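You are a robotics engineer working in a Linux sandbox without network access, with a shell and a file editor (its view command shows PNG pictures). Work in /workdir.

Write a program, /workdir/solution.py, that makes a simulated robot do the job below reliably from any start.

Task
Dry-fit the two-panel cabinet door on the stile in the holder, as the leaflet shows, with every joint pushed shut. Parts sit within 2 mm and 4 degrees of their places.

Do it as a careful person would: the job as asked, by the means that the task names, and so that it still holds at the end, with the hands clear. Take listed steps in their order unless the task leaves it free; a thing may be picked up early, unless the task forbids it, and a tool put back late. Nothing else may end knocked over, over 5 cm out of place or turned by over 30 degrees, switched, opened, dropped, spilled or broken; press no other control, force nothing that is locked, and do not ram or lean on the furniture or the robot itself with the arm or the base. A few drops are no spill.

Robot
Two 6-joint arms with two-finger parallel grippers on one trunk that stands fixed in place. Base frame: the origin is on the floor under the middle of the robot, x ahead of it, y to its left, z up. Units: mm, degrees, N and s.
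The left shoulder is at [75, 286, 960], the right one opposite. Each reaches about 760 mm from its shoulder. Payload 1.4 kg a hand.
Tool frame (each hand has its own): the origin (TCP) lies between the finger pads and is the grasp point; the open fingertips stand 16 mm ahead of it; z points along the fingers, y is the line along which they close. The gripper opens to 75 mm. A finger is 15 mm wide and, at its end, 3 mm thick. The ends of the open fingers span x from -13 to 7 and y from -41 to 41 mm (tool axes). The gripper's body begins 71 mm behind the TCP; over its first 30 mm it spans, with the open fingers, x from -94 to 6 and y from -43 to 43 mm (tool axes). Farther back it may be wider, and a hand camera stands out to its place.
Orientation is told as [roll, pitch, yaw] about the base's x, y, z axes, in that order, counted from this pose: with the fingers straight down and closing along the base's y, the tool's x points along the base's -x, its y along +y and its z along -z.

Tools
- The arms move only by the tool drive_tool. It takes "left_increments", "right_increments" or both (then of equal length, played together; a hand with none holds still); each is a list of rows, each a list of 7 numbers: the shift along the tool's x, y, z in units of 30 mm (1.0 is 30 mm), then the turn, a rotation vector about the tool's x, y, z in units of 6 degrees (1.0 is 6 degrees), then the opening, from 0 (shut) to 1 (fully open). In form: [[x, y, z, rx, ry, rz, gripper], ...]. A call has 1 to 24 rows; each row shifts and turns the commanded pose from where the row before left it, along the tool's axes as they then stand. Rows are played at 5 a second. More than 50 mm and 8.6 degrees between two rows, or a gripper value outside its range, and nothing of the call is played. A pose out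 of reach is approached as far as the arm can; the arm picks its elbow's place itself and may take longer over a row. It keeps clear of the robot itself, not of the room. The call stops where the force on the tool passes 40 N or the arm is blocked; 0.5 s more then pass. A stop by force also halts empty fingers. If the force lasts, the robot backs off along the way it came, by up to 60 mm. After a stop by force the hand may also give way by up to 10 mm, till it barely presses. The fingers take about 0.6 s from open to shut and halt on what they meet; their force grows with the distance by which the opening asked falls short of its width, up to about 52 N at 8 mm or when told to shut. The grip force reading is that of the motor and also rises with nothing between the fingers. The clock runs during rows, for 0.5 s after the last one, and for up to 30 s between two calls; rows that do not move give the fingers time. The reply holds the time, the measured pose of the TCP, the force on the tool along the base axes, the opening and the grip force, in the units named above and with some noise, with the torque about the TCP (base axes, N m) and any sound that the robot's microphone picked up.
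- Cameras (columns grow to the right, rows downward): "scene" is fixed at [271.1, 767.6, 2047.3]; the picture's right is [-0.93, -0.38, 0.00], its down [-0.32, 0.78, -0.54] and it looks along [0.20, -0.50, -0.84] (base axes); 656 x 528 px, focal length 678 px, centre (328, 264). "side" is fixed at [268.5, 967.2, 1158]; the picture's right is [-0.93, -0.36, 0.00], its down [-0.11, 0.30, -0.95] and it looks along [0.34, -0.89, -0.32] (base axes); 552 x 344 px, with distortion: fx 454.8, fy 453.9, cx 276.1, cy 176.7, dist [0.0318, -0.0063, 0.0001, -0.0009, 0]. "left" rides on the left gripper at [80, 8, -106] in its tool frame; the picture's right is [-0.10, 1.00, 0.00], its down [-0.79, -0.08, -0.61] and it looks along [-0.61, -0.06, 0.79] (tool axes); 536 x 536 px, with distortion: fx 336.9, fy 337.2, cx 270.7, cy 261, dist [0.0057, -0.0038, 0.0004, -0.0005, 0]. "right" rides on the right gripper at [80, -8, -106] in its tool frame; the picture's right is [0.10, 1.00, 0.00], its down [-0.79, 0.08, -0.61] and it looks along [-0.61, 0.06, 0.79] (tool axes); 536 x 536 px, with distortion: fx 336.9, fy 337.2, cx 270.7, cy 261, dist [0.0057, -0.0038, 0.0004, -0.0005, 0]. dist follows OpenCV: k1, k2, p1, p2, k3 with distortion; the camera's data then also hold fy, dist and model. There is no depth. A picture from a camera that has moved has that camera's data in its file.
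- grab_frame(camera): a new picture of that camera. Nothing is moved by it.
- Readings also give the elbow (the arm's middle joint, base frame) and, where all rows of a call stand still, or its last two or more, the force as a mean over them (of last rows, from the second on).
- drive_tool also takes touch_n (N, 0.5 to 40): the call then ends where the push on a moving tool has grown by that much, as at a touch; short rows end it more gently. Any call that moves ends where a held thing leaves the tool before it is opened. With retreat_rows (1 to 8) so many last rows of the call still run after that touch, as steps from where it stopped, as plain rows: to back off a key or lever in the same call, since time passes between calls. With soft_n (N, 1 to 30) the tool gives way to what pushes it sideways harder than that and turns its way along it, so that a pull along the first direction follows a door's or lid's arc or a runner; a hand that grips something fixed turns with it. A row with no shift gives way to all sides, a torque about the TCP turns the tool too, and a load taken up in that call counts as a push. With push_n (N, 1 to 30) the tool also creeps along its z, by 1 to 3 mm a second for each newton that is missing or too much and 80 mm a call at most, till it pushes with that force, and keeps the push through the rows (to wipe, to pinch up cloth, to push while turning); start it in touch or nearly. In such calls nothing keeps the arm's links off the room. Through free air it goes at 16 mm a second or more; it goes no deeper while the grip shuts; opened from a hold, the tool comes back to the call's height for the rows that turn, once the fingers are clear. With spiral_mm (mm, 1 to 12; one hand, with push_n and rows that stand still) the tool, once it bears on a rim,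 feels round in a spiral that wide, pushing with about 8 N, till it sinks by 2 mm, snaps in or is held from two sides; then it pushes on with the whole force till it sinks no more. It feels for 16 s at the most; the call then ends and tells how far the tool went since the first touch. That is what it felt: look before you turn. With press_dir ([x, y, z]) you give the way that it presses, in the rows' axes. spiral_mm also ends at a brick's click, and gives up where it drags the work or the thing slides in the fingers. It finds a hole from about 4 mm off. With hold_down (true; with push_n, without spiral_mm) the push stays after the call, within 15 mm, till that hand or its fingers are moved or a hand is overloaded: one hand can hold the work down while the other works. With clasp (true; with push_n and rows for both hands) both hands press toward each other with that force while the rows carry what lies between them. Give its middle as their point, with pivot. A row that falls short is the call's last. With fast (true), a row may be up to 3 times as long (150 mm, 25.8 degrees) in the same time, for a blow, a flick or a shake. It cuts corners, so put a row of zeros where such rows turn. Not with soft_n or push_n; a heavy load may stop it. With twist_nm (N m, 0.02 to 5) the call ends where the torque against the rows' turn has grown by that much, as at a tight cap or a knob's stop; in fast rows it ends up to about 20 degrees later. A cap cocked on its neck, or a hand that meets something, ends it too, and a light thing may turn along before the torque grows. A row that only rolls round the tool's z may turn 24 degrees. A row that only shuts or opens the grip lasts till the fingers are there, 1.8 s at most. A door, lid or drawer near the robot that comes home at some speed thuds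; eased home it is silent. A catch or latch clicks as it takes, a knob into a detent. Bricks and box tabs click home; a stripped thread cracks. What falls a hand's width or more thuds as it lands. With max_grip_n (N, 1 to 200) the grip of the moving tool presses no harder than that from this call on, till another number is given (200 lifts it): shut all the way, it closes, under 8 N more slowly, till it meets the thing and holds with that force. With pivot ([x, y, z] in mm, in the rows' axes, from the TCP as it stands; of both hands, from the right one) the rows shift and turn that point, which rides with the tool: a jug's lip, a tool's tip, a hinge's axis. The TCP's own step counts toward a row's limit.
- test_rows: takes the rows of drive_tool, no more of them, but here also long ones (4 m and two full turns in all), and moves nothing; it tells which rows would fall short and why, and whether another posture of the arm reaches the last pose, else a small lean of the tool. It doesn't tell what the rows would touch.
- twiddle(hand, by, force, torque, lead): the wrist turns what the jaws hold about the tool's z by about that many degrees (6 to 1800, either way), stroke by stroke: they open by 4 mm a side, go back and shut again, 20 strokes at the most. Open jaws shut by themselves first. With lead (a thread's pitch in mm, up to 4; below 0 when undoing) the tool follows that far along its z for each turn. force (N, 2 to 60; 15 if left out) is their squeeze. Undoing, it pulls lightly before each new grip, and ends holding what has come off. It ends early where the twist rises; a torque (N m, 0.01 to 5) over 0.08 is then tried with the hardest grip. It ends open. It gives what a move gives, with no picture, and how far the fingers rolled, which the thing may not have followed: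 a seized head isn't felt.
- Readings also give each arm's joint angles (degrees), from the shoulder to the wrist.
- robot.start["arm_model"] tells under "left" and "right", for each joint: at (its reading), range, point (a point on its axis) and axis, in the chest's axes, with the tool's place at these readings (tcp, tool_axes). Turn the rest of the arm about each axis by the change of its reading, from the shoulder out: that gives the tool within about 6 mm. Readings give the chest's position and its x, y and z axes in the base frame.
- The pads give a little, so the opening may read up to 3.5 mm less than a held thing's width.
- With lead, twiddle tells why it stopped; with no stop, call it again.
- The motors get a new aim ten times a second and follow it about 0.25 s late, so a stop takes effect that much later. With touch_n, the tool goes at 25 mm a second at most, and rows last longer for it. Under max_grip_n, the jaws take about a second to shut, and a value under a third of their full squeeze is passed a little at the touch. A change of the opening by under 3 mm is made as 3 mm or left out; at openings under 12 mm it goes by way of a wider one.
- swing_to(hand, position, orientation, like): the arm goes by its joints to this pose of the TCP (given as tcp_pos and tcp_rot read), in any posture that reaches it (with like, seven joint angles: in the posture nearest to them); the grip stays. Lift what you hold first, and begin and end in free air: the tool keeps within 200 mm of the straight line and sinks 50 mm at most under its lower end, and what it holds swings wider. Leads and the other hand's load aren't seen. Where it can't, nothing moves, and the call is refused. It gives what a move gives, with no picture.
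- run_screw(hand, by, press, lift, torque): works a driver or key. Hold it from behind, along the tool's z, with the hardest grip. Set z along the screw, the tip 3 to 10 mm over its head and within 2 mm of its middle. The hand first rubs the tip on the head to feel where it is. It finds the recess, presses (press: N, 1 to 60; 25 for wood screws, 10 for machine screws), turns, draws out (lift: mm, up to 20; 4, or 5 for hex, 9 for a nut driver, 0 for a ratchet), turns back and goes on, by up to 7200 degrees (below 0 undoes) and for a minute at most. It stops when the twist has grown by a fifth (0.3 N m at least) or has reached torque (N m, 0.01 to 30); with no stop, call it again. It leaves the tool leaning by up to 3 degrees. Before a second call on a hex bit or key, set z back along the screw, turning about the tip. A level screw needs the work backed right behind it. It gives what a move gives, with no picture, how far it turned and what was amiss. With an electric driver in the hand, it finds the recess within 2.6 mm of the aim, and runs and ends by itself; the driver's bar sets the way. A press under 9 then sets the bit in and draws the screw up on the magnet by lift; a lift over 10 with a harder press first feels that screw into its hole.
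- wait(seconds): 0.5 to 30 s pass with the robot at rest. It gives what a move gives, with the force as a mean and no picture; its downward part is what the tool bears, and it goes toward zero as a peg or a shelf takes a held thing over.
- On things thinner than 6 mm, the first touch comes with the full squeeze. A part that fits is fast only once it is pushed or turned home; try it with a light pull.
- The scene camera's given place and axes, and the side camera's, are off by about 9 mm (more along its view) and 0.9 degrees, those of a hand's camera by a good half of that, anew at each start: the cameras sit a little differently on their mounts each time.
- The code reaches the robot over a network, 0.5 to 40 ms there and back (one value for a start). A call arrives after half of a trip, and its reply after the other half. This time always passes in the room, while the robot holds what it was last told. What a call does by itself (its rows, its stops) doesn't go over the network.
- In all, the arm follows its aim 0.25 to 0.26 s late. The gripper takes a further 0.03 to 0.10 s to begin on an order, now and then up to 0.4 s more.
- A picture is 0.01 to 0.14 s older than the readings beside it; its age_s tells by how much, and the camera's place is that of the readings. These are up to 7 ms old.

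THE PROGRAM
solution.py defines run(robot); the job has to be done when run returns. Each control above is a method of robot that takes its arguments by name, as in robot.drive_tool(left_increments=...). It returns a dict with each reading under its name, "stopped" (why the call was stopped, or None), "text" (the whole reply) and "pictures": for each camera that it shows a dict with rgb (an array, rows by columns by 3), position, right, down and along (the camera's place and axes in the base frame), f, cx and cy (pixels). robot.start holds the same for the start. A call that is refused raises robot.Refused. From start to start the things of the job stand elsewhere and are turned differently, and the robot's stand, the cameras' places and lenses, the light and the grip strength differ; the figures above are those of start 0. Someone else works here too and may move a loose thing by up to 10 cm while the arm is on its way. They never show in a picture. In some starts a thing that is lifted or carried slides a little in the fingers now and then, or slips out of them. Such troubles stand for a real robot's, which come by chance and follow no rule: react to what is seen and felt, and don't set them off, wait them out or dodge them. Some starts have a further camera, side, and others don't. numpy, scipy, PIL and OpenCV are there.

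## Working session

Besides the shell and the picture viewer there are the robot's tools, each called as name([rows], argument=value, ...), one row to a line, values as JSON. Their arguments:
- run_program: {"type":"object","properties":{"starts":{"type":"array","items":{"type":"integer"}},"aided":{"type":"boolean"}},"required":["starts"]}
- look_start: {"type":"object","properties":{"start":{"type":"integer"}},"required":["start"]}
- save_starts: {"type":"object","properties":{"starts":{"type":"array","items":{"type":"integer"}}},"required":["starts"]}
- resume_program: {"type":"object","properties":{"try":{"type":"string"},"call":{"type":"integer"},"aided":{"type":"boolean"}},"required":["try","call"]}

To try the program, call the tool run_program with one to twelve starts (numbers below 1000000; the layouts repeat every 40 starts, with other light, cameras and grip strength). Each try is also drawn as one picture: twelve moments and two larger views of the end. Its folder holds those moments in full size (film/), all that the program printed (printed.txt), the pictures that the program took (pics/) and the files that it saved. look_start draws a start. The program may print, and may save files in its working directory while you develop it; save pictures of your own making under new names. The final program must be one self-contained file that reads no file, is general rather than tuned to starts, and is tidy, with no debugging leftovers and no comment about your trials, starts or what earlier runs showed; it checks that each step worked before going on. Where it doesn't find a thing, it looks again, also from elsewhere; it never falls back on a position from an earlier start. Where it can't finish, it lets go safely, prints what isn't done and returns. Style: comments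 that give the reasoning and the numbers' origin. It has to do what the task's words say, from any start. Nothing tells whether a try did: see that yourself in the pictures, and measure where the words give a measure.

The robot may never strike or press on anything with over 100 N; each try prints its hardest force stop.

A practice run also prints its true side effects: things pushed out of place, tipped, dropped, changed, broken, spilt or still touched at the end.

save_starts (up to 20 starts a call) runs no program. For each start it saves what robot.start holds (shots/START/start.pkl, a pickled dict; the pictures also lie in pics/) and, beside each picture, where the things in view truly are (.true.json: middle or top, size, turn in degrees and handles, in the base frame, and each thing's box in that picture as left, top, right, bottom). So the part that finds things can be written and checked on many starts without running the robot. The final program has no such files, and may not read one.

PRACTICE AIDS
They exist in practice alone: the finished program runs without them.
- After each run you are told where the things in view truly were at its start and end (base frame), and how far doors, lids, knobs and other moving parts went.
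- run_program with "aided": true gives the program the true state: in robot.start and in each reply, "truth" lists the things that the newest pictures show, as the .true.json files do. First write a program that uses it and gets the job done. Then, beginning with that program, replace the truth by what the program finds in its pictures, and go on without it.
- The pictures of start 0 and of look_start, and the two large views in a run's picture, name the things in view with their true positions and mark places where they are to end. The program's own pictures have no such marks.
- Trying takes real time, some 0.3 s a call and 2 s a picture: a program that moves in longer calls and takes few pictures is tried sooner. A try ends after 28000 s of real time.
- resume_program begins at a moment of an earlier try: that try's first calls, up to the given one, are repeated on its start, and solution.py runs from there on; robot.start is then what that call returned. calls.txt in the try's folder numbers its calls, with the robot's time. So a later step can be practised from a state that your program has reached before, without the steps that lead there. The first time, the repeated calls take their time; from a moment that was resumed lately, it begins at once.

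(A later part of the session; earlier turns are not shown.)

```bash
cd /workdir && cat src/0_header.txt src/a_geometry.py src/b_shapes.py src/c_vision.py
```

```text
"""Dry-fits a two-panel cabinet door on the stile in the holder, in the leaflet's six steps.

The parts are found by laying the edges of their known shapes onto the pictures. The same fit
tells where the hands truly are, since their readings are off by millimetres and degrees. Each
part is taken, passed to the other hand if need be, lined up under both hand cameras, pushed home
and measured. After a setback the bench is surveyed again and the step goes on from what is seen.
"""

import contextlib
import copy
import functools
import itertools
import warnings

import cv2
import numpy as np
from scipy.optimize import least_squares
from scipy.sparse.csgraph import dijkstra
from scipy.spatial import ConvexHull
from scipy.spatial.transform import Rotation

# ---------------------------------------------------------------------------
# Poses: 4 x 4 matrices, millimetres and degrees
# ---------------------------------------------------------------------------

DEG = np.pi / 180
EYE = np.eye(3)
X, Y, Z = EYE
inv = np.linalg.inv
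DOWN = np.diag([-1.0, 1.0, -1.0])       # the tool's axes at roll = pitch = yaw = 0


def turn(axis, angle):
    """Rotation by an angle, or by an array of angles, about base axis 0, 1 or 2."""
    angle = np.asarray(angle, float) * DEG
    i, j = (axis + 1) % 3, (axis + 2) % 3
    R = np.zeros(angle.shape + (3, 3))
    R[..., axis, axis] = 1
    R[..., i, i] = R[..., j, j] = np.cos(angle)
    R[..., j, i] = np.sin(angle)
    R[..., i, j] = -np.sin(angle)
    return R


def rx(angle):
    return turn(0, angle)


def ry(angle):
    return turn(1, angle)


def rz(angle):
    return turn(2, angle)


def pose(R=EYE, p=(0, 0, 0)):
    R, p = np.asarray(R, float), np.asarray(p, float)
    T = np.zeros(np.broadcast_shapes(R.shape[:-2], p.shape[:-1]) + (4, 4))
    T[..., :3, :3], T[..., :3, 3], T[..., 3, 3] = R, p, 1
    return T


def shift(x=0.0, y=0.0, z=0.0):
    return pose(EYE, np.stack(np.broadcast_arrays(x, y, z), -1))


def apply(T, points):
    """Points (n x 3, or a single one) carried by a pose or by a stack of poses."""
    points = np.asarray(points, float)
    if points.ndim == 1:
        return T[..., :3, :3] @ points + T[..., :3, 3]
    return points @ np.swapaxes(T[..., :3, :3], -1, -2) + T[..., None, :3, 3]


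def exp6(v):
    """The pose for a shift v[:3] and a rotation vector v[3:]."""
    v = np.asarray(v, float)
    R = Rotation.from_rotvec(v[..., 3:].reshape(-1, 3), degrees=True).as_matrix()
    return pose(R.reshape(v.shape[:-1] + (3, 3)), v[..., :3])


def log6(T):
    turned = Rotation.from_matrix(T[..., :3, :3].reshape(-1, 3, 3)).as_rotvec(degrees=True)
    return np.concatenate([T[..., :3, 3], turned.reshape(T.shape[:-2] + (3,))], -1)


def about(point, R):
    """The motion that turns the room by R about a point."""
    return pose(R, point - R @ point)


def norm(v):
    return np.linalg.norm(v, axis=-1)


def unit(v):
    return v / np.maximum(norm(v), 1e-9)[..., None]


def angle_between(a, b):
    return np.arccos(np.clip((unit(a) * unit(b)).sum(-1), -1, 1)) / DEG


def grid(*axes):
    """Every combination of the given values, one array for each axis."""
    return [a.ravel().astype(float) for a in np.meshgrid(*axes, indexing="ij")]


# ---------------------------------------------------------------------------
# Shapes: convex pieces (what hides and what collides) and edges (what is seen)
# ---------------------------------------------------------------------------

TABLE = 740.0                           # height of the bench top
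PLATE, BLOCKS = 12.0, 30.0              # heights of the holder's plate and of the blocks on it
MORTISES = (-157.5, 0.0, 157.5)         # along a stile, from its middle
BAYS = (-81.5, 81.5)                    # middles of the two panels along a stile


def corners(lo, hi):
    return np.array(list(itertools.product(*zip(lo, hi))), float)


def bounds(points):
    lo, hi = points.min(0), points.max(0)
    return (hi + lo) / 2, (hi - lo) / 2


class Shape:
    """Edges are kept as sample points, each with its tangent and the normals of its two faces."""

    def __init__(self, spacing=4.0, colour="wood"):
        self.spacing, self.colour = spacing, colour
        self.hulls, self.planes, self.rows = [], [], []

    def solid(self, points):
        hull = ConvexHull(points)
        self.hulls.append(np.asarray(points, float)[hull.vertices])
        self.planes.append(np.unique(hull.equations.round(4), axis=0))
        return self

    def edge(self, a, b, n1, n2, into=(0, 0, 0)):
        """`into` points from the rim of a mortise or groove into that darker hollow."""
        a, b = np.array(a, float), np.array(b, float)
        count = max(round(norm(b - a) / self.spacing), 1)
        for t in (np.arange(count) + 0.5) / count:
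            self.rows.append([a + t * (b - a), (b - a) / count, n1, n2, into])

    def box(self, lo, hi):
        ends = np.array([lo, hi], float)
        for k, u, v in itertools.product(range(3), (0, 1), (0, 1)):
            i, j = (k + 1) % 3, (k + 2) % 3
            a = ends[0].copy()
            a[i], a[j] = ends[u, i], ends[v, j]
            b = a.copy()
            b[k] = ends[1, k]
            self.edge(a, b, EYE[i] * (2 * u - 1), EYE[j] * (2 * v - 1))
        return self.solid(corners(lo, hi))

    def hollow(self, x0, x1, half_width, z):
        """The rim of a mortise or groove in the face at height z."""
        normal = Z * np.sign(z)
        for side in (-1, 1):
            y = side * half_width
            self.edge((x0, y, z), (x1, y, z), normal, normal, -side * Y)
        for x, into in ((x0, X), (x1, -X)):
            self.edge((x, -half_width, z), (x, half_width, z), normal, normal, into)

    def done(self):
        rows = np.array(self.rows, float).reshape(-1, 5, 3)
        self.point, self.step, self.n1, self.n2, self.into = np.swapaxes(rows, 0, 1)
        self.vertices = np.vstack(self.hulls)
        self.middle, self.half = bounds(self.vertices)
        self.boxes = [bounds(hull) for hull in self.hulls]
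        return self


def stile_shape():
    """x along the stile, y through its thickness, the mortises in the +z face."""
    shape = Shape().box((-180, -10, -22.5), (180, 10, 22.5))
    for x in MORTISES:
        shape.hollow(x - 10.4, x + 10.4, 4.25, 22.5)
    for x in BAYS:
        shape.hollow(x - 61.5, x + 61.5, 3.45, 22.5)
    return shape.done()


def rail_shape(width, grooves):
    """x across the rail, y through its thickness, z along it; a single groove is on +x."""
    shape, half = Shape(3.0), width / 2
    shape.solid(corners((-half, -10, -65), (half, 10, 65)))
    for sx, sy in itertools.product((-1, 1), (-1, 1)):
        shape.edge((sx * half, sy * 10, -65), (sx * half, sy * 10, 65), sx * X, sy * Y)
        lip, floor = (3.45 * sy, sx * (half - 8.6)) if sx in grooves else (0, None)
        if lip:
            shape.edge((sx * half, lip, -65), (sx * half, lip, 65), sx * X, sx * X, -sy * Y)
        for sz in (-1, 1):
            z, end = 65 * sz, sz * Z
            shape.edge((0, sy * 10, z), (sx * half, sy * 10, z), sy * Y, end)
            shape.edge((sx * half, lip, z), (sx * half, sy * 10, z), sx * X, end)
            if lip:
                shape.edge((floor, lip, z), (sx * half, lip, z), end, end)
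                shape.edge((floor, 0, z), (floor, lip, z), end, end)
    for z in (-65, 65):
        shape.hollow(-10.4, 10.4, 4.25, z)
    return shape.done()


def holder_shape():
    """The origin is where the middle of the seated stile is; the plate's top is 22.5 below."""
    shape, floor = Shape(5.0), -22.5
    shape.box((-197.5, -45, floor - PLATE), (197.5, 45, floor))
    for s in (-1, 1):
        x0, x1 = sorted((80.4 * s, 140 * s))
        shape.box((x0, 10.4, floor), (x1, 33.7, floor + BLOCKS))
        shape.box((x0, -33.7, floor), (x1, -10.4, floor + BLOCKS))
        x0, x1 = sorted((181.2 * s, 195.4 * s))
        shape.box((x0, -30, floor), (x1, 30, floor + 15.8))
    return shape.done()


def lofted_shape(rings, spacing, colour):
    """A convex solid from a stack of polygons, each with the same number of corners."""
    ends = [np.tile(unit(a.mean(0) - b.mean(0)), (len(a), 1)) for a, b in (rings[:2], rings[:1:-1])]
    faces = [unit(np.cross(np.roll(a, -1, 0) - a, b - a)) for a, b in zip(rings, rings[1:])]
    faces = [ends[0], *faces, ends[1]]
    shape = Shape(spacing, colour).solid(np.vstack(rings))
    for k, ring in enumerate(rings):
        for i in range(len(ring)):
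            shape.edge(ring[i], ring[(i + 1) % len(ring)], faces[k][i], faces[k + 1][i])
            if k + 1 < len(rings):
                shape.edge(ring[i], rings[k + 1][i], faces[k + 1][i - 1], faces[k + 1][i])
    return shape.done()


def tenon_shape():
    """20 x 8 x 39 mm, of eight-sided section, tapering by 1.3 mm toward both ends."""
    def ring(w, t, bevel, z):
        half = [(w, t - bevel), (w - bevel, t), (bevel - w, t), (-w, t - bevel)]
        return np.array([(s * x, s * y, z) for s in (1, -1) for x, y in half])

    return lofted_shape([ring(8.7, 2.8, 1.6, -19.5), ring(10, 4, 2.3, -16.8), ring(10, 4, 2.3, 16.8),
                         ring(8.7, 2.8, 1.6, 19.5)], 2.0, "beech")


def panel_shape():
    """121 x 6 x 144 mm; over the last 4 mm all round, both faces slope to a 3 mm edge."""
    ring = np.array([(1, 0, -1), (-1, 0, -1), (-1, 0, 1), (1, 0, 1)])
    return lofted_shape([ring * (60.5 - inset, 0, 72 - inset) + y * Y
                         for y, inset in ((-3, 4), (-1.5, 0), (1.5, 0), (3, 4))], 4.0, "orange")


def leaflet_shape():
    """An A3 card that leans back by 30 degrees on a prop; the origin is on the bench."""
    shape = Shape(10.0, "white")
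    rim = np.array([(-210, -96, 0), (210, -96, 0), (210, 52, 259), (-210, 52, 259)])
    face = unit(np.cross(rim[1] - rim[0], rim[2] - rim[1]))
    for a, b in zip(rim, np.roll(rim, -1, 0)):
        out = 0.01 * unit(np.cross(b - a, face))
        shape.edge(a, b, out + face, out - face)
    shape.solid(np.vstack([rim, rim - face])).done()
    shape.middle, shape.half = bounds(corners((-210, -96, 0), (210, 97, 265)))
    shape.boxes = [bounds(corners((-210, 0.57 * z - 96, 0), (210, 97 - z / 7, z + 22)))
                   for z in range(0, 250, 22)]
    return shape


def block_shape(size, colour=None):
    half = np.array(size) / 2
    return Shape(colour=colour).box(-half, half).done()


STILE = stile_shape()
NARROW_RAIL = rail_shape(45, (1,))
WIDE_RAIL = rail_shape(56, (-1, 1))
HOLDER = holder_shape()
PANEL = panel_shape()
BLOCK = block_shape((116, 140, 18), "brown")
STAND = block_shape((150, 100, 26), "brown")
LEAFLET = leaflet_shape()
TENON = tenon_shape()


class Body:
    def __init__(self, name, shape, T, carrier=None):
        self.name, self.shape, self.T = name, shape, T
        self.examined = False           # whether a hand's camera has seen it where it is now
        self.carrier = carrier          # the block or stand that it stands in


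# ---------------------------------------------------------------------------
# Vision: the edges of known shapes are laid onto the edges in the pictures
# ---------------------------------------------------------------------------

class View:
    """One picture, with the best present estimate T of its camera's pose."""

    def __init__(self, picture):
        self.rgb = picture["rgb"]
        self.f = np.array([picture["f"], picture.get("fy", picture["f"])])
        self.centre = np.array([picture["cx"], picture["cy"]]) - 0.5
        self.dist = np.array(picture.get("dist", np.zeros(5)), float)
        u, _, v = np.linalg.svd(np.array([picture[k] for k in ("right", "down", "along")]).T)
        self.T = pose(u @ v, picture["position"])
        self.screens = []               # parts of the robot that may stand in the way
        # Brightness and two colour differences: shaded wood is no brighter than the bench,
        # but warmer.
        r, g, b = cv2.split(cv2.GaussianBlur(self.rgb.astype(np.float32), (0, 0), 0.7))
        self.channels = cv2.merge([(r + g + b) / 3, r - b, (r + b) / 2 - g])
        self.slopes = [cv2.Sobel(self.channels, -1, *d, scale=1 / 8) for d in ((1, 0), (0, 1))]
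        # In the shade all contrasts shrink with the brightness.
        self.gain = 180 / (30 + np.minimum(cv2.blur(self.channels[..., 0], (7, 7)), 170))

    def project(self, points):
        Q = (points - self.T[:3, 3]) @ self.T[:3, :3]
        depth = np.maximum(Q[..., 2], 1.0)
        x, y = Q[..., 0] / depth, Q[..., 1] / depth
        r = np.minimum(x * x + y * y, 2)
        k1, k2, p1, p2, _ = self.dist
        k = 1 + k1 * r + k2 * r * r
        return np.stack([x * k + 2 * p1 * x * y + p2 * (r + 2 * x * x),
                         y * k + 2 * p2 * x * y + p1 * (r + 2 * y * y)], -1) * self.f + self.centre

    def shows(self, points, border=3):
        uv = self.project(points)
        size = np.array(self.rgb.shape[1::-1])
        ahead = (points - self.T[:3, 3]) @ self.T[:3, 2] > 25
        return ahead & ((uv > border) & (uv < size - 1 - border)).all(-1)


def first_hit(eye, points, bodies, grow=-0.15):
    """Where each ray from the eye first meets a body; 1 is the place of the ray's point."""
    first = np.full(len(points), np.inf)
    for body in bodies:
        back = inv(body.T)
        origin = apply(back, eye)
        rays = apply(back, points) - origin
        for planes in body.shape.planes:
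            height = planes[:, :3] @ origin + planes[:, 3] - grow
            rate = rays @ planes[:, :3].T
            t = -height / np.where(np.abs(rate) < 1e-9, 1e-9, rate)
            enter = np.where(rate <= -1e-9, t, -np.inf).max(1)
            leave = np.where(rate > -1e-9, t, np.inf).min(1)
            first = np.where((enter < leave) & (enter > 0), np.minimum(first, enter), first)
    return first


class Edges:
    """The edge samples of one body that one view should show."""

    def __init__(self, view, body, scene):
        self.view, self.body = view, body
        shape, T, eye = body.shape, body.T, view.T[:3, 3]
        sight = unit(apply(inv(T), eye) - shape.point)
        facing1, facing2 = (sight * shape.n1).sum(1), (sight * shape.n2).sum(1)
        rim = shape.into.any(1)
        P = apply(T, shape.point)
        keep = (np.maximum(facing1, facing2) > np.where(rim, 0.2, 0.02)) & view.shows(P)
        # An edge within the outline goes if it is blunt, or if a face beside it is seen edge on.
        blunt = ((shape.n1 * shape.n2).sum(1) > 0.39) & (norm(shape.n1 - shape.n2) > 0.1)
        least = np.minimum(facing1, facing2)
        keep &= (least <= 0) | ((least > 0.04) & ~blunt)
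        index = np.flatnonzero(keep)
        solids = scene if body in scene else scene + [body]
        index = index[(first_hit(eye, P[index], solids) > 1)
                      & (first_hit(eye, P[index], view.screens, 0.8) > 1)]
        self.P, R = P[index], T[:3, :3]
        self.uv = view.project(self.P)
        along = view.project(self.P + shape.step[index] @ R.T) - self.uv
        self.normal = unit(along[:, ::-1] * [1, -1])
        self.rate = np.stack([((view.project(self.P + 0.1 * e) - self.uv) * self.normal).sum(1) * 10
                              for e in EYE], 1)
        # The normal is made to point off the wood: out of the outline, or into a hollow.
        outward = np.where(rim[index, None], shape.into[index], (shape.n1 + shape.n2)[index]) @ R.T
        flip = np.where((self.rate * outward).sum(1) < 0, -1, 1)[:, None]
        self.normal, self.rate = self.normal * flip, self.rate * flip
        self.outline = outline = least[index] <= 0
        beside = self.P + unit(self.rate) * (2.5 / np.maximum(norm(self.rate), 0.1))[:, None]
        to_bench = (TABLE - eye[2]) / np.minimum(beside[:, 2] - eye[2], -1e-6)
        on_bench = (to_bench < 4) & np.isinf(first_hit(eye, beside, solids))
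        self.darker_outside = rim[index] | (outline & on_bench & (shape.colour != "brown"))
        self.weight = np.minimum(norm(along) / 4, 1) * np.where(rim[index] | outline, 1.0, 0.6)

    def profiles(self, offsets):
        """Edge strength across each sample at the given offsets in pixels, and the gain there."""
        if not len(self.P):
            return np.zeros((2, 0, len(offsets)))
        where = (self.uv[:, None] + offsets[:, None] * self.normal[:, None]).astype(np.float32)
        gx, gy = [cv2.remap(g, where, None, cv2.INTER_LINEAR) for g in self.view.slopes]
        nx, ny = self.normal.T.astype(np.float32)[:, :, None, None]
        across = gx * nx + gy * ny
        strength = norm(across)
        wrong = norm(gy * nx - gx * ny) > 0.5 * strength
        wrong |= self.darker_outside[:, None] & (across[..., 0] + across[..., 1] > 0)
        faint = 1.8 if self.body.shape.colour == "brown" else 1       # dark wood on a dark bench
        return np.array([np.where(wrong, 0.1 * strength, strength),
                         faint * cv2.remap(self.view.gain, where, None, cv2.INTER_NEAREST)])


class Freedom:
    """Views and bodies that may be off together: by spread @ x in a frame, with x ~ N(0, 1)."""

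    def __init__(self, members, frame, spread, vital=True):
        spread = np.array(spread, float)
        self.members, self.frame = members, frame.copy()
        self.vital = vital              # a look is of no use unless it bears these members out
        self.spread = np.diag(spread)[:, spread > 0] if spread.ndim == 1 else spread
        self.x = np.zeros(self.spread.shape[1])

    def motion(self):
        return self.frame @ exp6(self.spread @ self.x) @ inv(self.frame)

    def jacobian(self, edges):
        sign = (edges.body in self.members) - (edges.view in self.members)
        R, origin = self.frame[:3, :3], self.frame[:3, 3]
        turning = np.cross(edges.P - origin, edges.rate) * DEG
        return sign * np.hstack([edges.rate @ R, turning @ R]) @ self.spread


def on_bench(body, mm, degrees):
    return Freedom([body], pose(EYE, body.T[:3, 3]), [mm, mm, 0, 0, 0, degrees])


def in_space(member, mm, degrees):
    return Freedom([member], member.T, [mm] * 3 + [degrees] * 3)


class Fit:
    """Moves the members of the freedoms to where the edges of `bodies` match the views best."""

    STEP = 0.5                          # pixels between two samples of a profile
    CLUSTER = 0.2                       # neighbouring samples err together, so each counts less

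    def __init__(self, views, bodies, scene, freedoms, reach=12):
        self.views, self.bodies, self.scene, self.freedoms = views, bodies, scene, freedoms
        self.origin = {m: m.T for f in freedoms for m in f.members}
        self.x = np.zeros(sum(len(f.x) for f in freedoms))
        self.rng = np.random.default_rng(0)
        while reach > 5:
            self.improve(reach, starts=40)
            reach = reach / 2.5
        self.improve(4)
        self.improve(2.5)

    def place(self, x):
        self.x, at = x, 0
        for member, T in self.origin.items():
            member.T = T
        for freedom in self.freedoms:
            freedom.x = x[at:at + len(freedom.x)]
            at += len(freedom.x)
            motion = freedom.motion()
            for member in freedom.members:
                member.T = motion @ member.T

    def improve(self, reach, starts=1):
        """One linearised round: find the peaks across all edges, then the x that meets most."""
        self.edges = [Edges(v, b, self.scene) for v in self.views for b in self.bodies]
        offsets = np.arange(-int(reach) - 1, int(reach) + 1.01, self.STEP)
        profile, gain = np.concatenate([e.profiles(offsets) for e in self.edges], 1)
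        weight = np.concatenate([e.weight for e in self.edges])
        size = len(self.x)
        self.matched, self.information, self.score = np.zeros(len(weight)), np.eye(size), 0.0
        if not len(weight):
            return
        J = np.vstack([np.hstack([f.jacobian(e) for f in self.freedoms] + [e.P[:, :0]])
                       for e in self.edges])
        peak_at, peak_trust = self.nearest_peaks(profile, gain, offsets)
        rows = np.arange(len(weight))

        def lookup(dx):
            moved = dx @ J.T
            column = np.clip((moved - offsets[0]) / self.STEP + 0.5, 0, len(offsets) - 1).astype(int)
            return peak_at[rows, column] - moved, peak_trust[rows, column] * weight

        def merit(dx, width):
            miss, trust = lookup(dx)
            prior = ((self.x + dx) ** 2).sum(1) / 2
            return (trust / (1 + (miss / width) ** 2)).sum(1) - prior / 0.6

        dx, widths = np.zeros((1, size)), (1.2, 0.8, 0.6, 0.5)
        if starts > 1 and size:
            # Starting guesses follow the prior, cut down to what the profiles can tell.
            spread = np.eye(size) + J.T @ (J * weight[:, None]) / weight.sum() * 12 / reach ** 2
            dx = self.rng.normal(size=(1200, size)) @ np.linalg.cholesky(np.linalg.inv(spread)).T
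            dx[0] = 0
            rank = merit(dx, 1 + reach / 12)
            rank[0] = np.inf
            dx = dx[np.argsort(-rank)[:starts]]
            widths = np.geomspace(1 + reach / 8, 0.7, 7)
        for width in widths:
            miss, trust = lookup(dx)
            w = trust / (1 + (miss / (1.5 * width)) ** 2) ** 2 * self.CLUSTER / width ** 2
            H = np.swapaxes(J * w[:, :, None], 1, 2) @ J + np.eye(size)
            dx = dx + np.linalg.solve(H, ((w * miss) @ J - self.x - dx)[..., None])[..., 0]
        merits = merit(dx, 0.9)
        best = int(np.argmax(merits))
        miss, trust = lookup(dx[best:best + 1])
        self.matched = (trust / (1 + (miss / 1.2) ** 4))[0]
        self.information, self.score = H[best], merits[best]
        self.place(self.x + dx[best])

    def nearest_peaks(self, profile, gain, offsets):
        """For each offset the most attractive peak near it, and how far to trust that peak."""
        left, mid, right = profile[:, :-2], profile[:, 1:-1], profile[:, 2:]
        height = np.where((mid >= left) & (mid > right) & (mid > 2), mid * gain[:, 1:-1], 0)
        place = offsets[1:-1] + self.STEP / 2 * (left - right) / np.minimum(left - 2 * mid + right,
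                                                                            -1e-6)
        # Wood grain gives slopes of up to about 5 levels a pixel, true edges mostly over 12.
        trust = np.minimum(height / 12, 1) ** 1.5 * np.sqrt(
            height / np.maximum(cv2.dilate(height, np.ones((1, 13))), 1e-6))
        order = np.argsort(-height, axis=1)[:, :min(2 + len(offsets) // 10, 10)]
        place, trust = (np.take_along_axis(a, order, 1)[:, None] for a in (place, trust))
        pick = (trust / (1.5 + np.abs(place - offsets[:, None]))).argmax(2)
        return (np.take_along_axis(place[:, 0], pick, 1), np.take_along_axis(trust[:, 0], pick, 1))

    def support(self, bodies=None, view=None):
        """The share of the expected edge length that was found, and that length in samples."""
        found = expected = at = 0
        for e in self.edges:
            if (bodies is None or e.body in bodies) and view in (None, e.view):
                found += self.matched[at:at + len(e.weight)].sum()
                expected += e.weight.sum()
            at += len(e.weight)
        return found / max(expected, 1e-6), expected

    def evidence(self, bodies):
        """Edge found less edge missed, for telling rival poses of the bodies apart."""
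        share, length = self.support(bodies)
        return (share - 0.4) * length

    def covariance(self, freedom):
        """Of the freedom's shift and turn, in its own frame."""
        at = sum(len(f.x) for f in self.freedoms[:self.freedoms.index(freedom)])
        part = slice(at, at + len(freedom.x))
        return freedom.spread @ np.linalg.inv(self.information)[part, part] @ freedom.spread.T
```

```bash
cd /workdir && cat src/d_hand.py src/e_arm.py
```

```text
# ---------------------------------------------------------------------------
# The robot's own shape and kinematics; side is +1 for the left arm, -1 for the right
# ---------------------------------------------------------------------------

# Joint ranges and link lengths are those of robot.start["arm_model"], without its idle joint;
# the elbow is not taken past straight, nor the wrist to where its axes line up.
LOW = np.array([-148, -88, 16, -88, 10, -118.0])
HIGH = np.array([173, 118, 175, 88, 170, 118.0])
LOWEST, HIGHEST = LOW - (0, 0, 0, 0, 7, 0), HIGH + (0, 0, 0, 0, 7, 0)        # for their aims
UPPER_ARM, FOREARM, ELBOW_CRANK, WRIST = 264.0, 245.0, 60.0, 74.2
TOOL = np.array([44.0, 0, 166])         # from where the last two axes cross to the TCP
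OPEN = 75.0
PINCH = np.array([0, 0, 9.0])           # middle of the fingertips' bearing, in the tool's frame
FINGERTIP = np.array([5.0, 1.63, 16])   # the tip's corner nearest the camera, off the pad's face


def links(side, q):
    """The frames after each joint, and lastly the tool's, for angles q (... x 6)."""
    q = np.moveaxis(np.asarray(q, float), -1, 0)
    frames = [pose(rz(-side * q[0]), (60, 300 * side, 960))]
    for R, step in ((ry(q[1]), (20, 0, 0)), (ry(q[2]), (0, 0, UPPER_ARM)),
                    (ry(q[3]), (-ELBOW_CRANK, 0, FOREARM)),
                    (rx(side * (90 - q[4])), (0, 0, WRIST)),
                    (rz(-side * q[5]), (0, 0, 0)), (EYE, TOOL)):
        frames.append(frames[-1] @ pose(R, step))
    return frames


def forward(side, q):
    return links(side, q)[-1]


def inverse(side, T):
    """The one set of angles for each pose, and how many mm the arm could stretch farther."""
    R = T[..., :3, :3]
    w = T[..., :3, 3] - R @ TOOL - (60, 300 * side, 960)
    heading = np.arctan2(w[..., 1], w[..., 0])
    M = rz(-heading / DEG) @ R
    pitch = (np.arctan2(M[..., 0, 2], M[..., 2, 2]) + 1) % (2 * np.pi) - 1
    out = norm(w[..., :2]) - 20 - WRIST * np.sin(pitch)
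    up = w[..., 2] - WRIST * np.cos(pitch)
    fore, span = np.hypot(FOREARM, ELBOW_CRANK), np.hypot(out, up)
    # The elbow keeps a bend of 9 degrees: a straight arm can no longer be steered along itself.
    bend = np.arccos(np.clip((span ** 2 - UPPER_ARM ** 2 - fore ** 2) / (2 * UPPER_ARM * fore),
                             -1, np.cos(9 * DEG)))
    q2 = np.arctan2(out, up) - np.arctan2(fore * np.sin(bend), UPPER_ARM + fore * np.cos(bend))
    q3 = bend + np.arctan2(ELBOW_CRANK, FOREARM)
    q5 = np.pi / 2 + side * np.arcsin(np.clip(M[..., 1, 2], -1, 1))
    q6 = -side * np.arctan2(M[..., 1, 0], M[..., 1, 1])
    q = np.stack([-side * heading, q2, q3, pitch - q2 - q3, q5, q6], -1)
    return q / DEG, UPPER_ARM + fore - 2 - span


def torques(side, q, points, force):
    """What each joint bears (N m) when the arm exerts a force at a point, or at each of several."""
    frames = links(side, q)
    ways = (-side * Z, Y, Y, Y, -side * X, -side * Z)
    axes = np.array([f[:3, :3] @ way for f, way in zip(frames, ways)])
    levers = points[..., None, :] - np.array([f[:3, 3] for f in frames[:6]])
    return (np.cross(axes, levers) * force[..., None, :]).sum(-1) / 1000


def camera_mount(side):
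    """The hand camera's nominal pose in the tool's frame."""
    u, _, v = np.linalg.svd([[-0.10 * side, -0.79, -0.61], [1, -0.08 * side, -0.06 * side],
                             [0, -0.61, 0.79]])
    return pose(u @ v, (80, 8 * side, -106))


# A finger in slices: z, then from and to along x, then its two faces off the pad's plane.
FINGER = np.array([[16, -6, 5, 0, 3.2], [0, -12, 5.5, 0, 5.5], [-22, -30, 6, 0.5, 13],
                   [-42, -56, 6, 2, 21], [-60, -90, 6, 3, 23]])


@functools.lru_cache(maxsize=None)
def hand_shape(opening):
    """The gripper as it hides things from a camera: two fingers, their rack and the motors."""
    shape = Shape()
    for sign in (-1, 1):
        slices = [corners((x0, sign * (opening / 2 + y0), z), (x1, sign * (opening / 2 + y1), z))
                  for z, x0, x1, y0, y1 in FINGER]
        for a, b in zip(slices, slices[1:]):
            shape.solid(np.vstack([a, b]))
    shape.solid(corners((-92, -44, -86), (5, 44, -62)))
    return shape.solid(corners((-78, -34, -270), (-10, 34, -86))).done()


# What else of the robot may hide the bench: the links, each with its number, and the fixed parts.
LINK_SCREENS = [(1, Shape().solid(corners((-34, -42, 0), (34, 42, 290))).done()),
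                (2, Shape().solid(corners((-92, -38, -10), (-22, 38, 280))).done())]
TRUNK = [Body("trunk", Shape().solid(corners(lo, hi)).done(), np.eye(4)) for lo, hi in (
    ((-135, -450, 800), (140, 450, 860)), ((-95, -40, 860), (-10, 40, 1600)),
    ((25, 265, 860), (95, 335, 960)), ((25, -335, 860), (95, -265, 960)))]


def hand_balls():
    """The gripper as it collides: rows of x, y, z, radius and the way it moves as the jaws open.

    All but the fingers are a few mm too big, as they need more leeway than the fingertips.
    """
    balls = []
    for z in (14.4, 11, 7, 3, -2, -8, -15, -23, -32, -42, -52):
        x0, x1, y0, y1 = (np.interp(-z, -FINGER[:, 0], column) for column in FINGER.T[1:])
        r = (y1 - y0) / 2
        for x in np.linspace(x0 + r, x1 - r, 4 if z > -40 else 6):
            balls += [(x, sign * (y0 + r), z, r, sign) for sign in (-1, 1)]
    balls += [(x, y, -75, 17, 0) for x, y in zip(*grid(np.linspace(-80, -8, 5), (-32, -11, 11, 32)))]
    balls += [(-44, 0, z, 36, 0) for z in (-105, -135, -166)] + [(-82, 0, -95, 20, 0)]
    balls += [(x, 0, -125 + x / 10, 9, 0) for x in range(0, 80, 12)]        # the camera's rod
    return np.array(balls + [(86, 0, -114, 24, 0)])                          # the camera


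HAND_BALLS = hand_balls()
FINGER_BALLS = HAND_BALLS[:, 4] != 0
# The rest of the arm: the number of the link, then x, y, z and radius in its frame.
LINK_BALLS = np.array([(1, 0, 0, z, 48) for z in (90, 150, 210, 264)]
                      + [(2, -60, 0, z, 46) for z in (30, 85, 140, 195, 245)]
                      + [(3, -25, 0, 35, 45), (3, -62, 0, 74, 38)])
ARM_RADII = np.concatenate([HAND_BALLS[:, 3], LINK_BALLS[:, 4]])


def hand_centres(T, opening):
    spread = np.asarray(opening)[..., None, None] / 2 * np.outer(HAND_BALLS[:, 4], Y)
    return apply(T, HAND_BALLS[:, :3] + spread)


def box_gaps(centres, radii, T, half):
    """How far balls stay off a box."""
    over = np.abs((centres - T[:3, 3]) @ T[:3, :3]) - half
    return norm(np.maximum(over, 0)) + np.minimum(over.max(-1), 0) - radii


def ball_gap(a, a_radii, b, b_radii):
    """The least gap between two sets of balls, or between stacks of such sets."""
    squares = ((a * a).sum(-1)[..., :, None] + (b * b).sum(-1)[..., None, :]
               - 2 * a @ np.swapaxes(b, -1, -2))
    return (np.sqrt(np.maximum(squares, 0)) - a_radii[:, None] - b_radii).min((-1, -2))


def body_gap(centres, radii, bodies, bench=True):
    """The least gap between each set of balls in a stack and the bodies, up to 60 mm."""
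    gap = np.minimum((centres[..., 2] - TABLE - radii).min(-1) if bench else 60, 60)
    gap = gap + np.zeros(centres.shape[:-2])
    flat, radii = centres.reshape(-1, *centres.shape[-2:]), np.asarray(radii, float)
    for body in bodies if len(flat) else ():
        near = box_gaps(flat, radii, body.T @ shift(*body.shape.middle), body.shape.half)
        sets, balls = np.nonzero(near < gap.reshape(-1, 1))
        for middle, half in body.shape.boxes:
            found = box_gaps(flat[sets, balls], radii[balls], body.T @ shift(*middle), half)
            least = gap.flatten()
            np.minimum.at(least, sets, found)
            gap = least.reshape(gap.shape)
    return gap


def overlaps(points, bodies):
    return body_gap(points, np.zeros(len(points)), bodies, bench=False) < 0


# ---------------------------------------------------------------------------
# One arm: where it truly is, and how to make its soft joints go where they should
# ---------------------------------------------------------------------------

# The joints act like springs to their aims (N m a degree) and trail them by their friction
# (degrees); both follow from the torques and lags that the readings show.
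STIFFNESS = np.array([80, 80, 80, 10, 10, 10]) * DEG
FRICTION = np.array([0.15, 0.42, 0.12, 0.1, 0.15, 0.15])
# Weights that the motors do not allow for may hang at these points: the link, then x, y and z.
BURDENS = np.array([(1, 0, 0, 200), (2, -60, 0, 200), (3, 0, 0, 74), (6, 0, 0, 0), (6, -90, 0, -100),
                    (6, 50, 40, -100), (6, 50, -40, -100)])
# How far the readings may be off: six joint zeros, the shoulder's pose, the tool's pose.
DOUBT = np.array([1.5, 1.5, 1.5, 4, 2, 2, 25, 22, 10, 1, 1, 1.2, 1.5, 1.5, 1.5, 0.6, 0.6, 0.6])
WOBBLE = np.array([1.0, 1.0, 1.0, 0.25, 0.25, 0.25])     # what that model leaves unexplained
LONGEST_LEAD = 215.0                    # with its aim 240 mm ahead, the arm counts as blocked


class Setback(Exception):
    """A step went wrong in a way that a fresh look and another attempt may mend."""


class NoWay(Setback):
    """A move could not be planned; nothing has moved."""


class Arm:
    def __init__(self, robot, name):
        self.robot, self.name, self.side = robot, name, 1 if name == "left" else -1
        self.mount, self.mounted = camera_mount(self.side), False      # whether that was measured
        self.error, self.doubt, self.sightings = np.zeros(18), np.diag(DOUBT), []
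        self.local = np.eye(4)          # what the newest picture adds to the model
        # Why the joints lag: the burdens (N), each joint's friction and the rest (degrees).
        self.causes = np.concatenate([np.zeros(7), FRICTION, np.zeros(6)])
        self.cause_doubt = np.diag(np.concatenate([np.full(7, 1.5), FRICTION / 2, np.full(6, 0.15)]) ** 2)
        self.opening, self.squeeze = OPEN, 200
        self.held = self.grasp = None   # the part in the jaws, and the tool's pose in its frame
        self.gripped = 0.0              # the part's width between the jaws
        self.failures = 0               # setbacks with the present grasp
        self.adrift = True              # whether the robot may aim elsewhere than `aim`
        self.other = self.parked = None     # the other arm, and the posture in which this one waits
        self.read(robot.start)
        self.aim = self.q

    def read(self, reply):
        def get(key):
            return np.array(reply[f"{self.name}_{key}"], float)

        roll, pitch, yaw = get("tcp_rot")
        joints = np.delete(get("joint angles"), 2)
        # The pose is told more finely than the angles, but is ambiguous near a stretched arm.
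        fine, _ = inverse(self.side, pose(rz(yaw) @ ry(pitch) @ rx(roll) @ DOWN, get("tcp_pos")))
        self.q = fine if np.abs(fine - joints).max() < 0.5 else joints
        self.width, self.force = float(get("grip_width")), get("wrist_force")
        self.carry()

    def slipped(self):
        return self.held and self.width < self.gripped - 4.5

    def carry(self):
        if self.held:
            self.held.T = self.tool() @ inv(self.grasp)

    # -- where the arm is

    def model(self, q, error):
        return (exp6(error[..., 6:12]) @ forward(self.side, q + error[..., :6])
                @ exp6(error[..., 12:]))

    def tool(self, q=None):
        return self.local @ self.model(self.q if q is None else q, self.error)

    def solve(self, T):
        """The readings at which the tool is truly at T, and the leeway (mm) left to the limits."""
        T = inv(self.local @ exp6(self.error[6:12])) @ T @ inv(exp6(self.error[12:]))
        q, stretch = inverse(self.side, T)
        q = q - self.error[:6]
        return q, np.minimum(stretch, 2 * np.minimum(q - LOW, HIGH - q).min(-1))

    def balls(self, q=None, opening=None):
        q = self.q if q is None else q
        base = self.local @ exp6(self.error[6:12])
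        frames = links(self.side, q + self.error[:6])
        rest = np.stack([apply(base @ frames[int(n)], p) for n, *p, _ in LINK_BALLS], -2)
        hand = hand_centres(self.tool(q), self.width if opening is None else opening)
        return np.concatenate([hand, rest], -2)

    def laden(self, q, opening):
        """The balls of the arm and of what it holds, and their radii."""
        if not self.held:
            return self.balls(q, opening), ARM_RADII
        kind = self.held.kind
        return (np.vstack([self.balls(q, opening), apply(self.tool(q) @ inv(self.grasp), kind.balls)]),
                np.concatenate([ARM_RADII, kind.radii]))

    def screen(self):
        return Body("hand", hand_shape(round(self.width)), self.tool())

    def link_screens(self):
        frames = [exp6(self.error[6:12]) @ frame for frame in links(self.side, self.q + self.error[:6])]
        return [Body("link", shape, frames[number]) for number, shape in LINK_SCREENS]

    def camera_doubt(self):
        """The spread of the camera's pose, in its own frame."""
        camera = self.model(self.q, self.error) @ self.mount
        moved = self.model(self.q, self.error + 0.01 * self.doubt.T) @ self.mount
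        spread = log6(inv(camera) @ moved).T / 0.01
        return np.linalg.cholesky(spread @ spread.T + np.diag(WOBBLE ** 2))

    def learn(self, camera, covariance):
        """Refits the model to all sightings of the camera's true pose, this one included."""
        weight = np.linalg.inv(np.linalg.cholesky(covariance + np.diag(WOBBLE ** 2)))
        self.sightings = self.sightings[:8] + self.sightings[8:][-50:] + [(self.q, camera, weight)]
        q, seen, weights = map(np.array, zip(*self.sightings))

        def misses(error):
            off = log6(inv(self.model(q, error[..., None, :]) @ self.mount) @ seen)
            return (weights @ off[..., None])[..., 0]

        for _ in range(3):
            miss = misses(self.error)
            J = ((misses(self.error + np.diag(0.01 * DOUBT)) - miss) / 0.01).reshape(18, -1).T
            trust = np.repeat(1 / (1 + (miss ** 2).sum(1) / 30), 6)[:, None]
            H = J.T @ (trust * J) + np.eye(18)
            step = np.linalg.solve(H, (trust * J).T @ miss.ravel() + self.error / DOUBT)
            self.error = self.error - DOUBT * step
        self.doubt = DOUBT[:, None] * np.linalg.cholesky(np.linalg.inv(H))

    def fix(self, camera):
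        self.local = camera @ inv(self.model(self.q, self.error) @ self.mount)

    # -- moving

    def play(self, aims, **options):
        """Sends the joints' aims as rows. After a stop the robot aims at where it stands."""
        aims = np.vstack([self.aim, aims])
        poses = forward(self.side, aims)
        steps = log6(inv(poses[:-1]) @ poses[1:])
        pieces = np.maximum(norm(steps[:, :3]) / 48, norm(steps[:, 3:]) / 8.2).astype(int) + 1
        aims = np.vstack([np.linspace(a, b, n + 1)[1:] for a, b, n in zip(aims, aims[1:], pieces)])
        poses = forward(self.side, np.vstack([self.aim, aims[:24]]))
        steps = log6(inv(poses[:-1]) @ poses[1:]) / (30, 30, 30, 6, 6, 6)
        rows = np.column_stack([steps, np.full(len(steps), self.opening / OPEN)])
        try:
            reply = self.robot.drive_tool(**{f"{self.name}_increments": rows.tolist()}, **options)
        except self.robot.Refused as refusal:
            raise Setback(f"the {self.name} arm refused to move: {refusal}") from None
        self.aim = aims[:24][-1]
        self.read(reply)
        self.other.read(reply)
        if reply["stopped"]:
            self.aim, self.adrift = self.q, False
            raise Setback(f"the {self.name} arm was stopped: {reply['stopped']}")
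        self.adrift |= "out of reach" in reply["text"]
        if len(aims) > 24:
            self.play(aims[24:], **options)

    def anchor(self):
        """Rows only tell steps, so the robot is told in full the pose that it aims at."""
        T = forward(self.side, self.q)
        with warnings.catch_warnings():
            warnings.simplefilter("ignore")
            angles = Rotation.from_matrix(T[:3, :3] @ DOWN).as_euler("xyz", degrees=True)
        with contextlib.suppress(self.robot.Refused):
            reply = self.robot.swing_to(hand=self.name, position=T[:3, 3].tolist(),
                                        orientation=angles.tolist())
            self.aim, self.adrift = self.q, False
            self.read(reply)

    def glide(self, aims, speed=30.0, rest=1):
        """Through the given aims at up to `speed` mm a row, starting and ending gently."""
        aims = np.vstack([self.aim, np.clip(aims, LOWEST, HIGHEST)])
        fine = np.vstack([np.linspace(a, b, 8, endpoint=False) for a, b in zip(aims, aims[1:])]
                         + [aims[-1]])
        poses = forward(self.side, fine)
        steps = log6(inv(poses[:-1]) @ poses[1:])
        length = np.maximum(norm(steps[:, :3]), 5 * norm(steps[:, 3:])) / speed
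        way = np.concatenate([[0], np.cumsum(length + 1e-9)])
        count = int(np.ceil(way[-1] + min(2.0, way[-1])))
        pace = np.minimum(np.minimum(np.arange(count), np.arange(count)[::-1]) + 1, 3)
        marks = np.cumsum(pace) / pace.sum() * way[-1]
        rows = np.column_stack([np.interp(marks, way, column) for column in fine.T])
        self.play(np.vstack([rows] + [rows[-1]] * rest))

    def lead(self, q, force, point=PINCH):
        """How far the aims must be ahead of the joints to exert a force at a point of the tool."""
        q = q + self.error[:6]
        return torques(self.side, q, apply(forward(self.side, q), point), force) / STIFFNESS

    def lags(self, q, travel):
        """What each cause adds to the joints' lag, when they have just travelled to q."""
        frames = np.array(links(self.side, q))[BURDENS[:, 0]]
        points = apply(frames, BURDENS[:, None, 1:])[:, 0]
        sags = torques(self.side, q, points, Z) * (np.arange(6) <= BURDENS[:, :1]) / STIFFNESS
        return np.hstack([sags.T, np.diag(np.tanh(travel / 0.15)), np.eye(6)])

    def aim_for(self, q, travel=np.zeros(6)):
        """The aims at which the joints come to rest at q, in free air."""
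        load = self.lead(q, Z * self.held.kind.weight, inv(self.grasp)[:3, 3]) if self.held else 0
        return q + self.lags(q, travel) @ self.causes + load

    def learn_lag(self, q, travel):
        """A Kalman step on what the joints have fallen short of q; wild misses count little."""
        H, miss = self.lags(q, travel), q - self.q
        P = self.cause_doubt + np.diag([0] * 13 + [0.03 ** 2] * 6)
        # The robot's own solution for the joints is a millimetre or so off, more than that when
        # it is put in degrees of a stretched arm.
        slack = inverse(self.side, pose(EYE, 1.5 * EYE) @ forward(self.side, q))[0] - q
        S = H @ P @ H.T + np.diag((0.7 * FRICTION) ** 2) + slack.T @ slack
        gain = P @ H.T @ np.linalg.inv(S) / (1 + miss @ np.linalg.solve(S, miss) / 40)
        self.causes, self.cause_doubt = self.causes + gain @ miss, P - gain @ H @ P

    def give(self, q):
        """How many mm the aim has to go down for each newton of a push, in a stack of postures."""
        ahead = self.tool(q[..., None, :] + np.eye(6))[..., 2, 3] - self.tool(q)[..., None, 2, 3]
        return (ahead ** 2 / DEG / 1000 / STIFFNESS).sum(-1)

    def through(self, path, speed=30.0, free=False, force=0 * Z, point=PINCH):
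        """Takes the joints through a path of readings, bearing with a force on what they meet.

        If the path ends in `free` air, it teaches how the joints lag.
        """
        travels = np.diff([self.q, *path], axis=0)
        self.glide([self.aim_for(q, travel) + self.lead(q, force, point)
                    for q, travel in zip(path, travels)], speed)
        if free and self.adrift:
            self.anchor()
            self.glide([self.aim_for(path[-1])])
        elif free:
            log_lag(self, path[-1], travels[-1])
            self.learn_lag(path[-1], travels[-1])

    def straight(self, T):
        """The readings along a straight line from here to T."""
        start = self.tool()
        way = log6(inv(start) @ T)
        count = int(max(norm(way[:3]) / 12, norm(way[3:]) / 4)) + 1
        path, leeway = self.solve(start @ exp6(np.linspace(0, way, count + 1)[1:]))
        if leeway.min() < -3:
            raise NoWay(f"the {self.name} arm does not reach")
        return list(path)

    def move(self, T, speed=12.0, **options):
        self.through(self.straight(T), speed, **options)

    def settle(self, T, within=1.2, tries=4, points=(PINCH,), free=True):
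        """Moves to T and nudges until some points of the tool are there: the joints stick and slip."""
        self.move(T, 12 if free else 3, free=free)
        goal, _ = self.solve(T)  # dev
        for attempt in range(tries):
            miss = norm((apply(self.tool(), points) - apply(T, points)) * (1, 1, 0.5)).max()
            if miss < within:
                break
            if miss > 6: say('FAR', attempt, self.name, log6(inv(T) @ self.tool()), goal - self.q, self.force)
            if miss > 8 and attempt > 1:
                raise Setback(f"something holds the {self.name} arm back")
            nudge = exp6(0.8 * log6(inv(self.tool()) @ T))
            before = self.q  # dev
            self.glide([inverse(self.side, forward(self.side, self.aim) @ nudge)[0]])
            log_lag(self, goal, self.q - before, 'nudge')

    def shove(self, travel, force, point=PINCH, aside=0 * Z, sway=1.0):
        """Pushes down through a point of the tool, on something that may give by `travel`.

        The push swings round the vertical, as the joints' friction would else cant the part;
        `sway` scales that swing across the door.
        """
        q, _ = self.solve(shift(z=-np.linspace(0, travel, 24)) @ self.tool())
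        give = self.give(q[-1])
        force = min(force, LONGEST_LEAD / give)
        ramp = int(force * give / 40) + 1
        down = np.interp(range(24), (-1, ramp, 22 - ramp, 22), (0, force, force, 2))
        swing = np.interp(range(24), (ramp - 1, 20 - ramp, 22 - ramp), (0, 1, 0))[:, None]
        circle = rz(65 * np.arange(24))[..., 0] * (sway, 1, 0)
        forces = swing * (min(force / 3, 2 + force / 12) * circle + aside) - np.outer(down, Z)
        with contextlib.suppress(Setback):
            self.play(np.clip(q + self.aim_for(q[-1]) - q[-1] + self.lead(q[-1], forces, point),
                              LOWEST, HIGHEST))
        self.relax(-Z, point)

    def relax(self, force=0 * Z, point=PINCH):
        self.glide([self.aim_for(self.q) + self.lead(self.q, force, point)])

    def jaws(self, opening, squeeze=200):
        self.opening, options = float(np.clip(opening, 0, OPEN)), {}
        if squeeze != self.squeeze:
            self.squeeze = options["max_grip_n"] = squeeze
        self.play([self.aim] * 3, **options)
```

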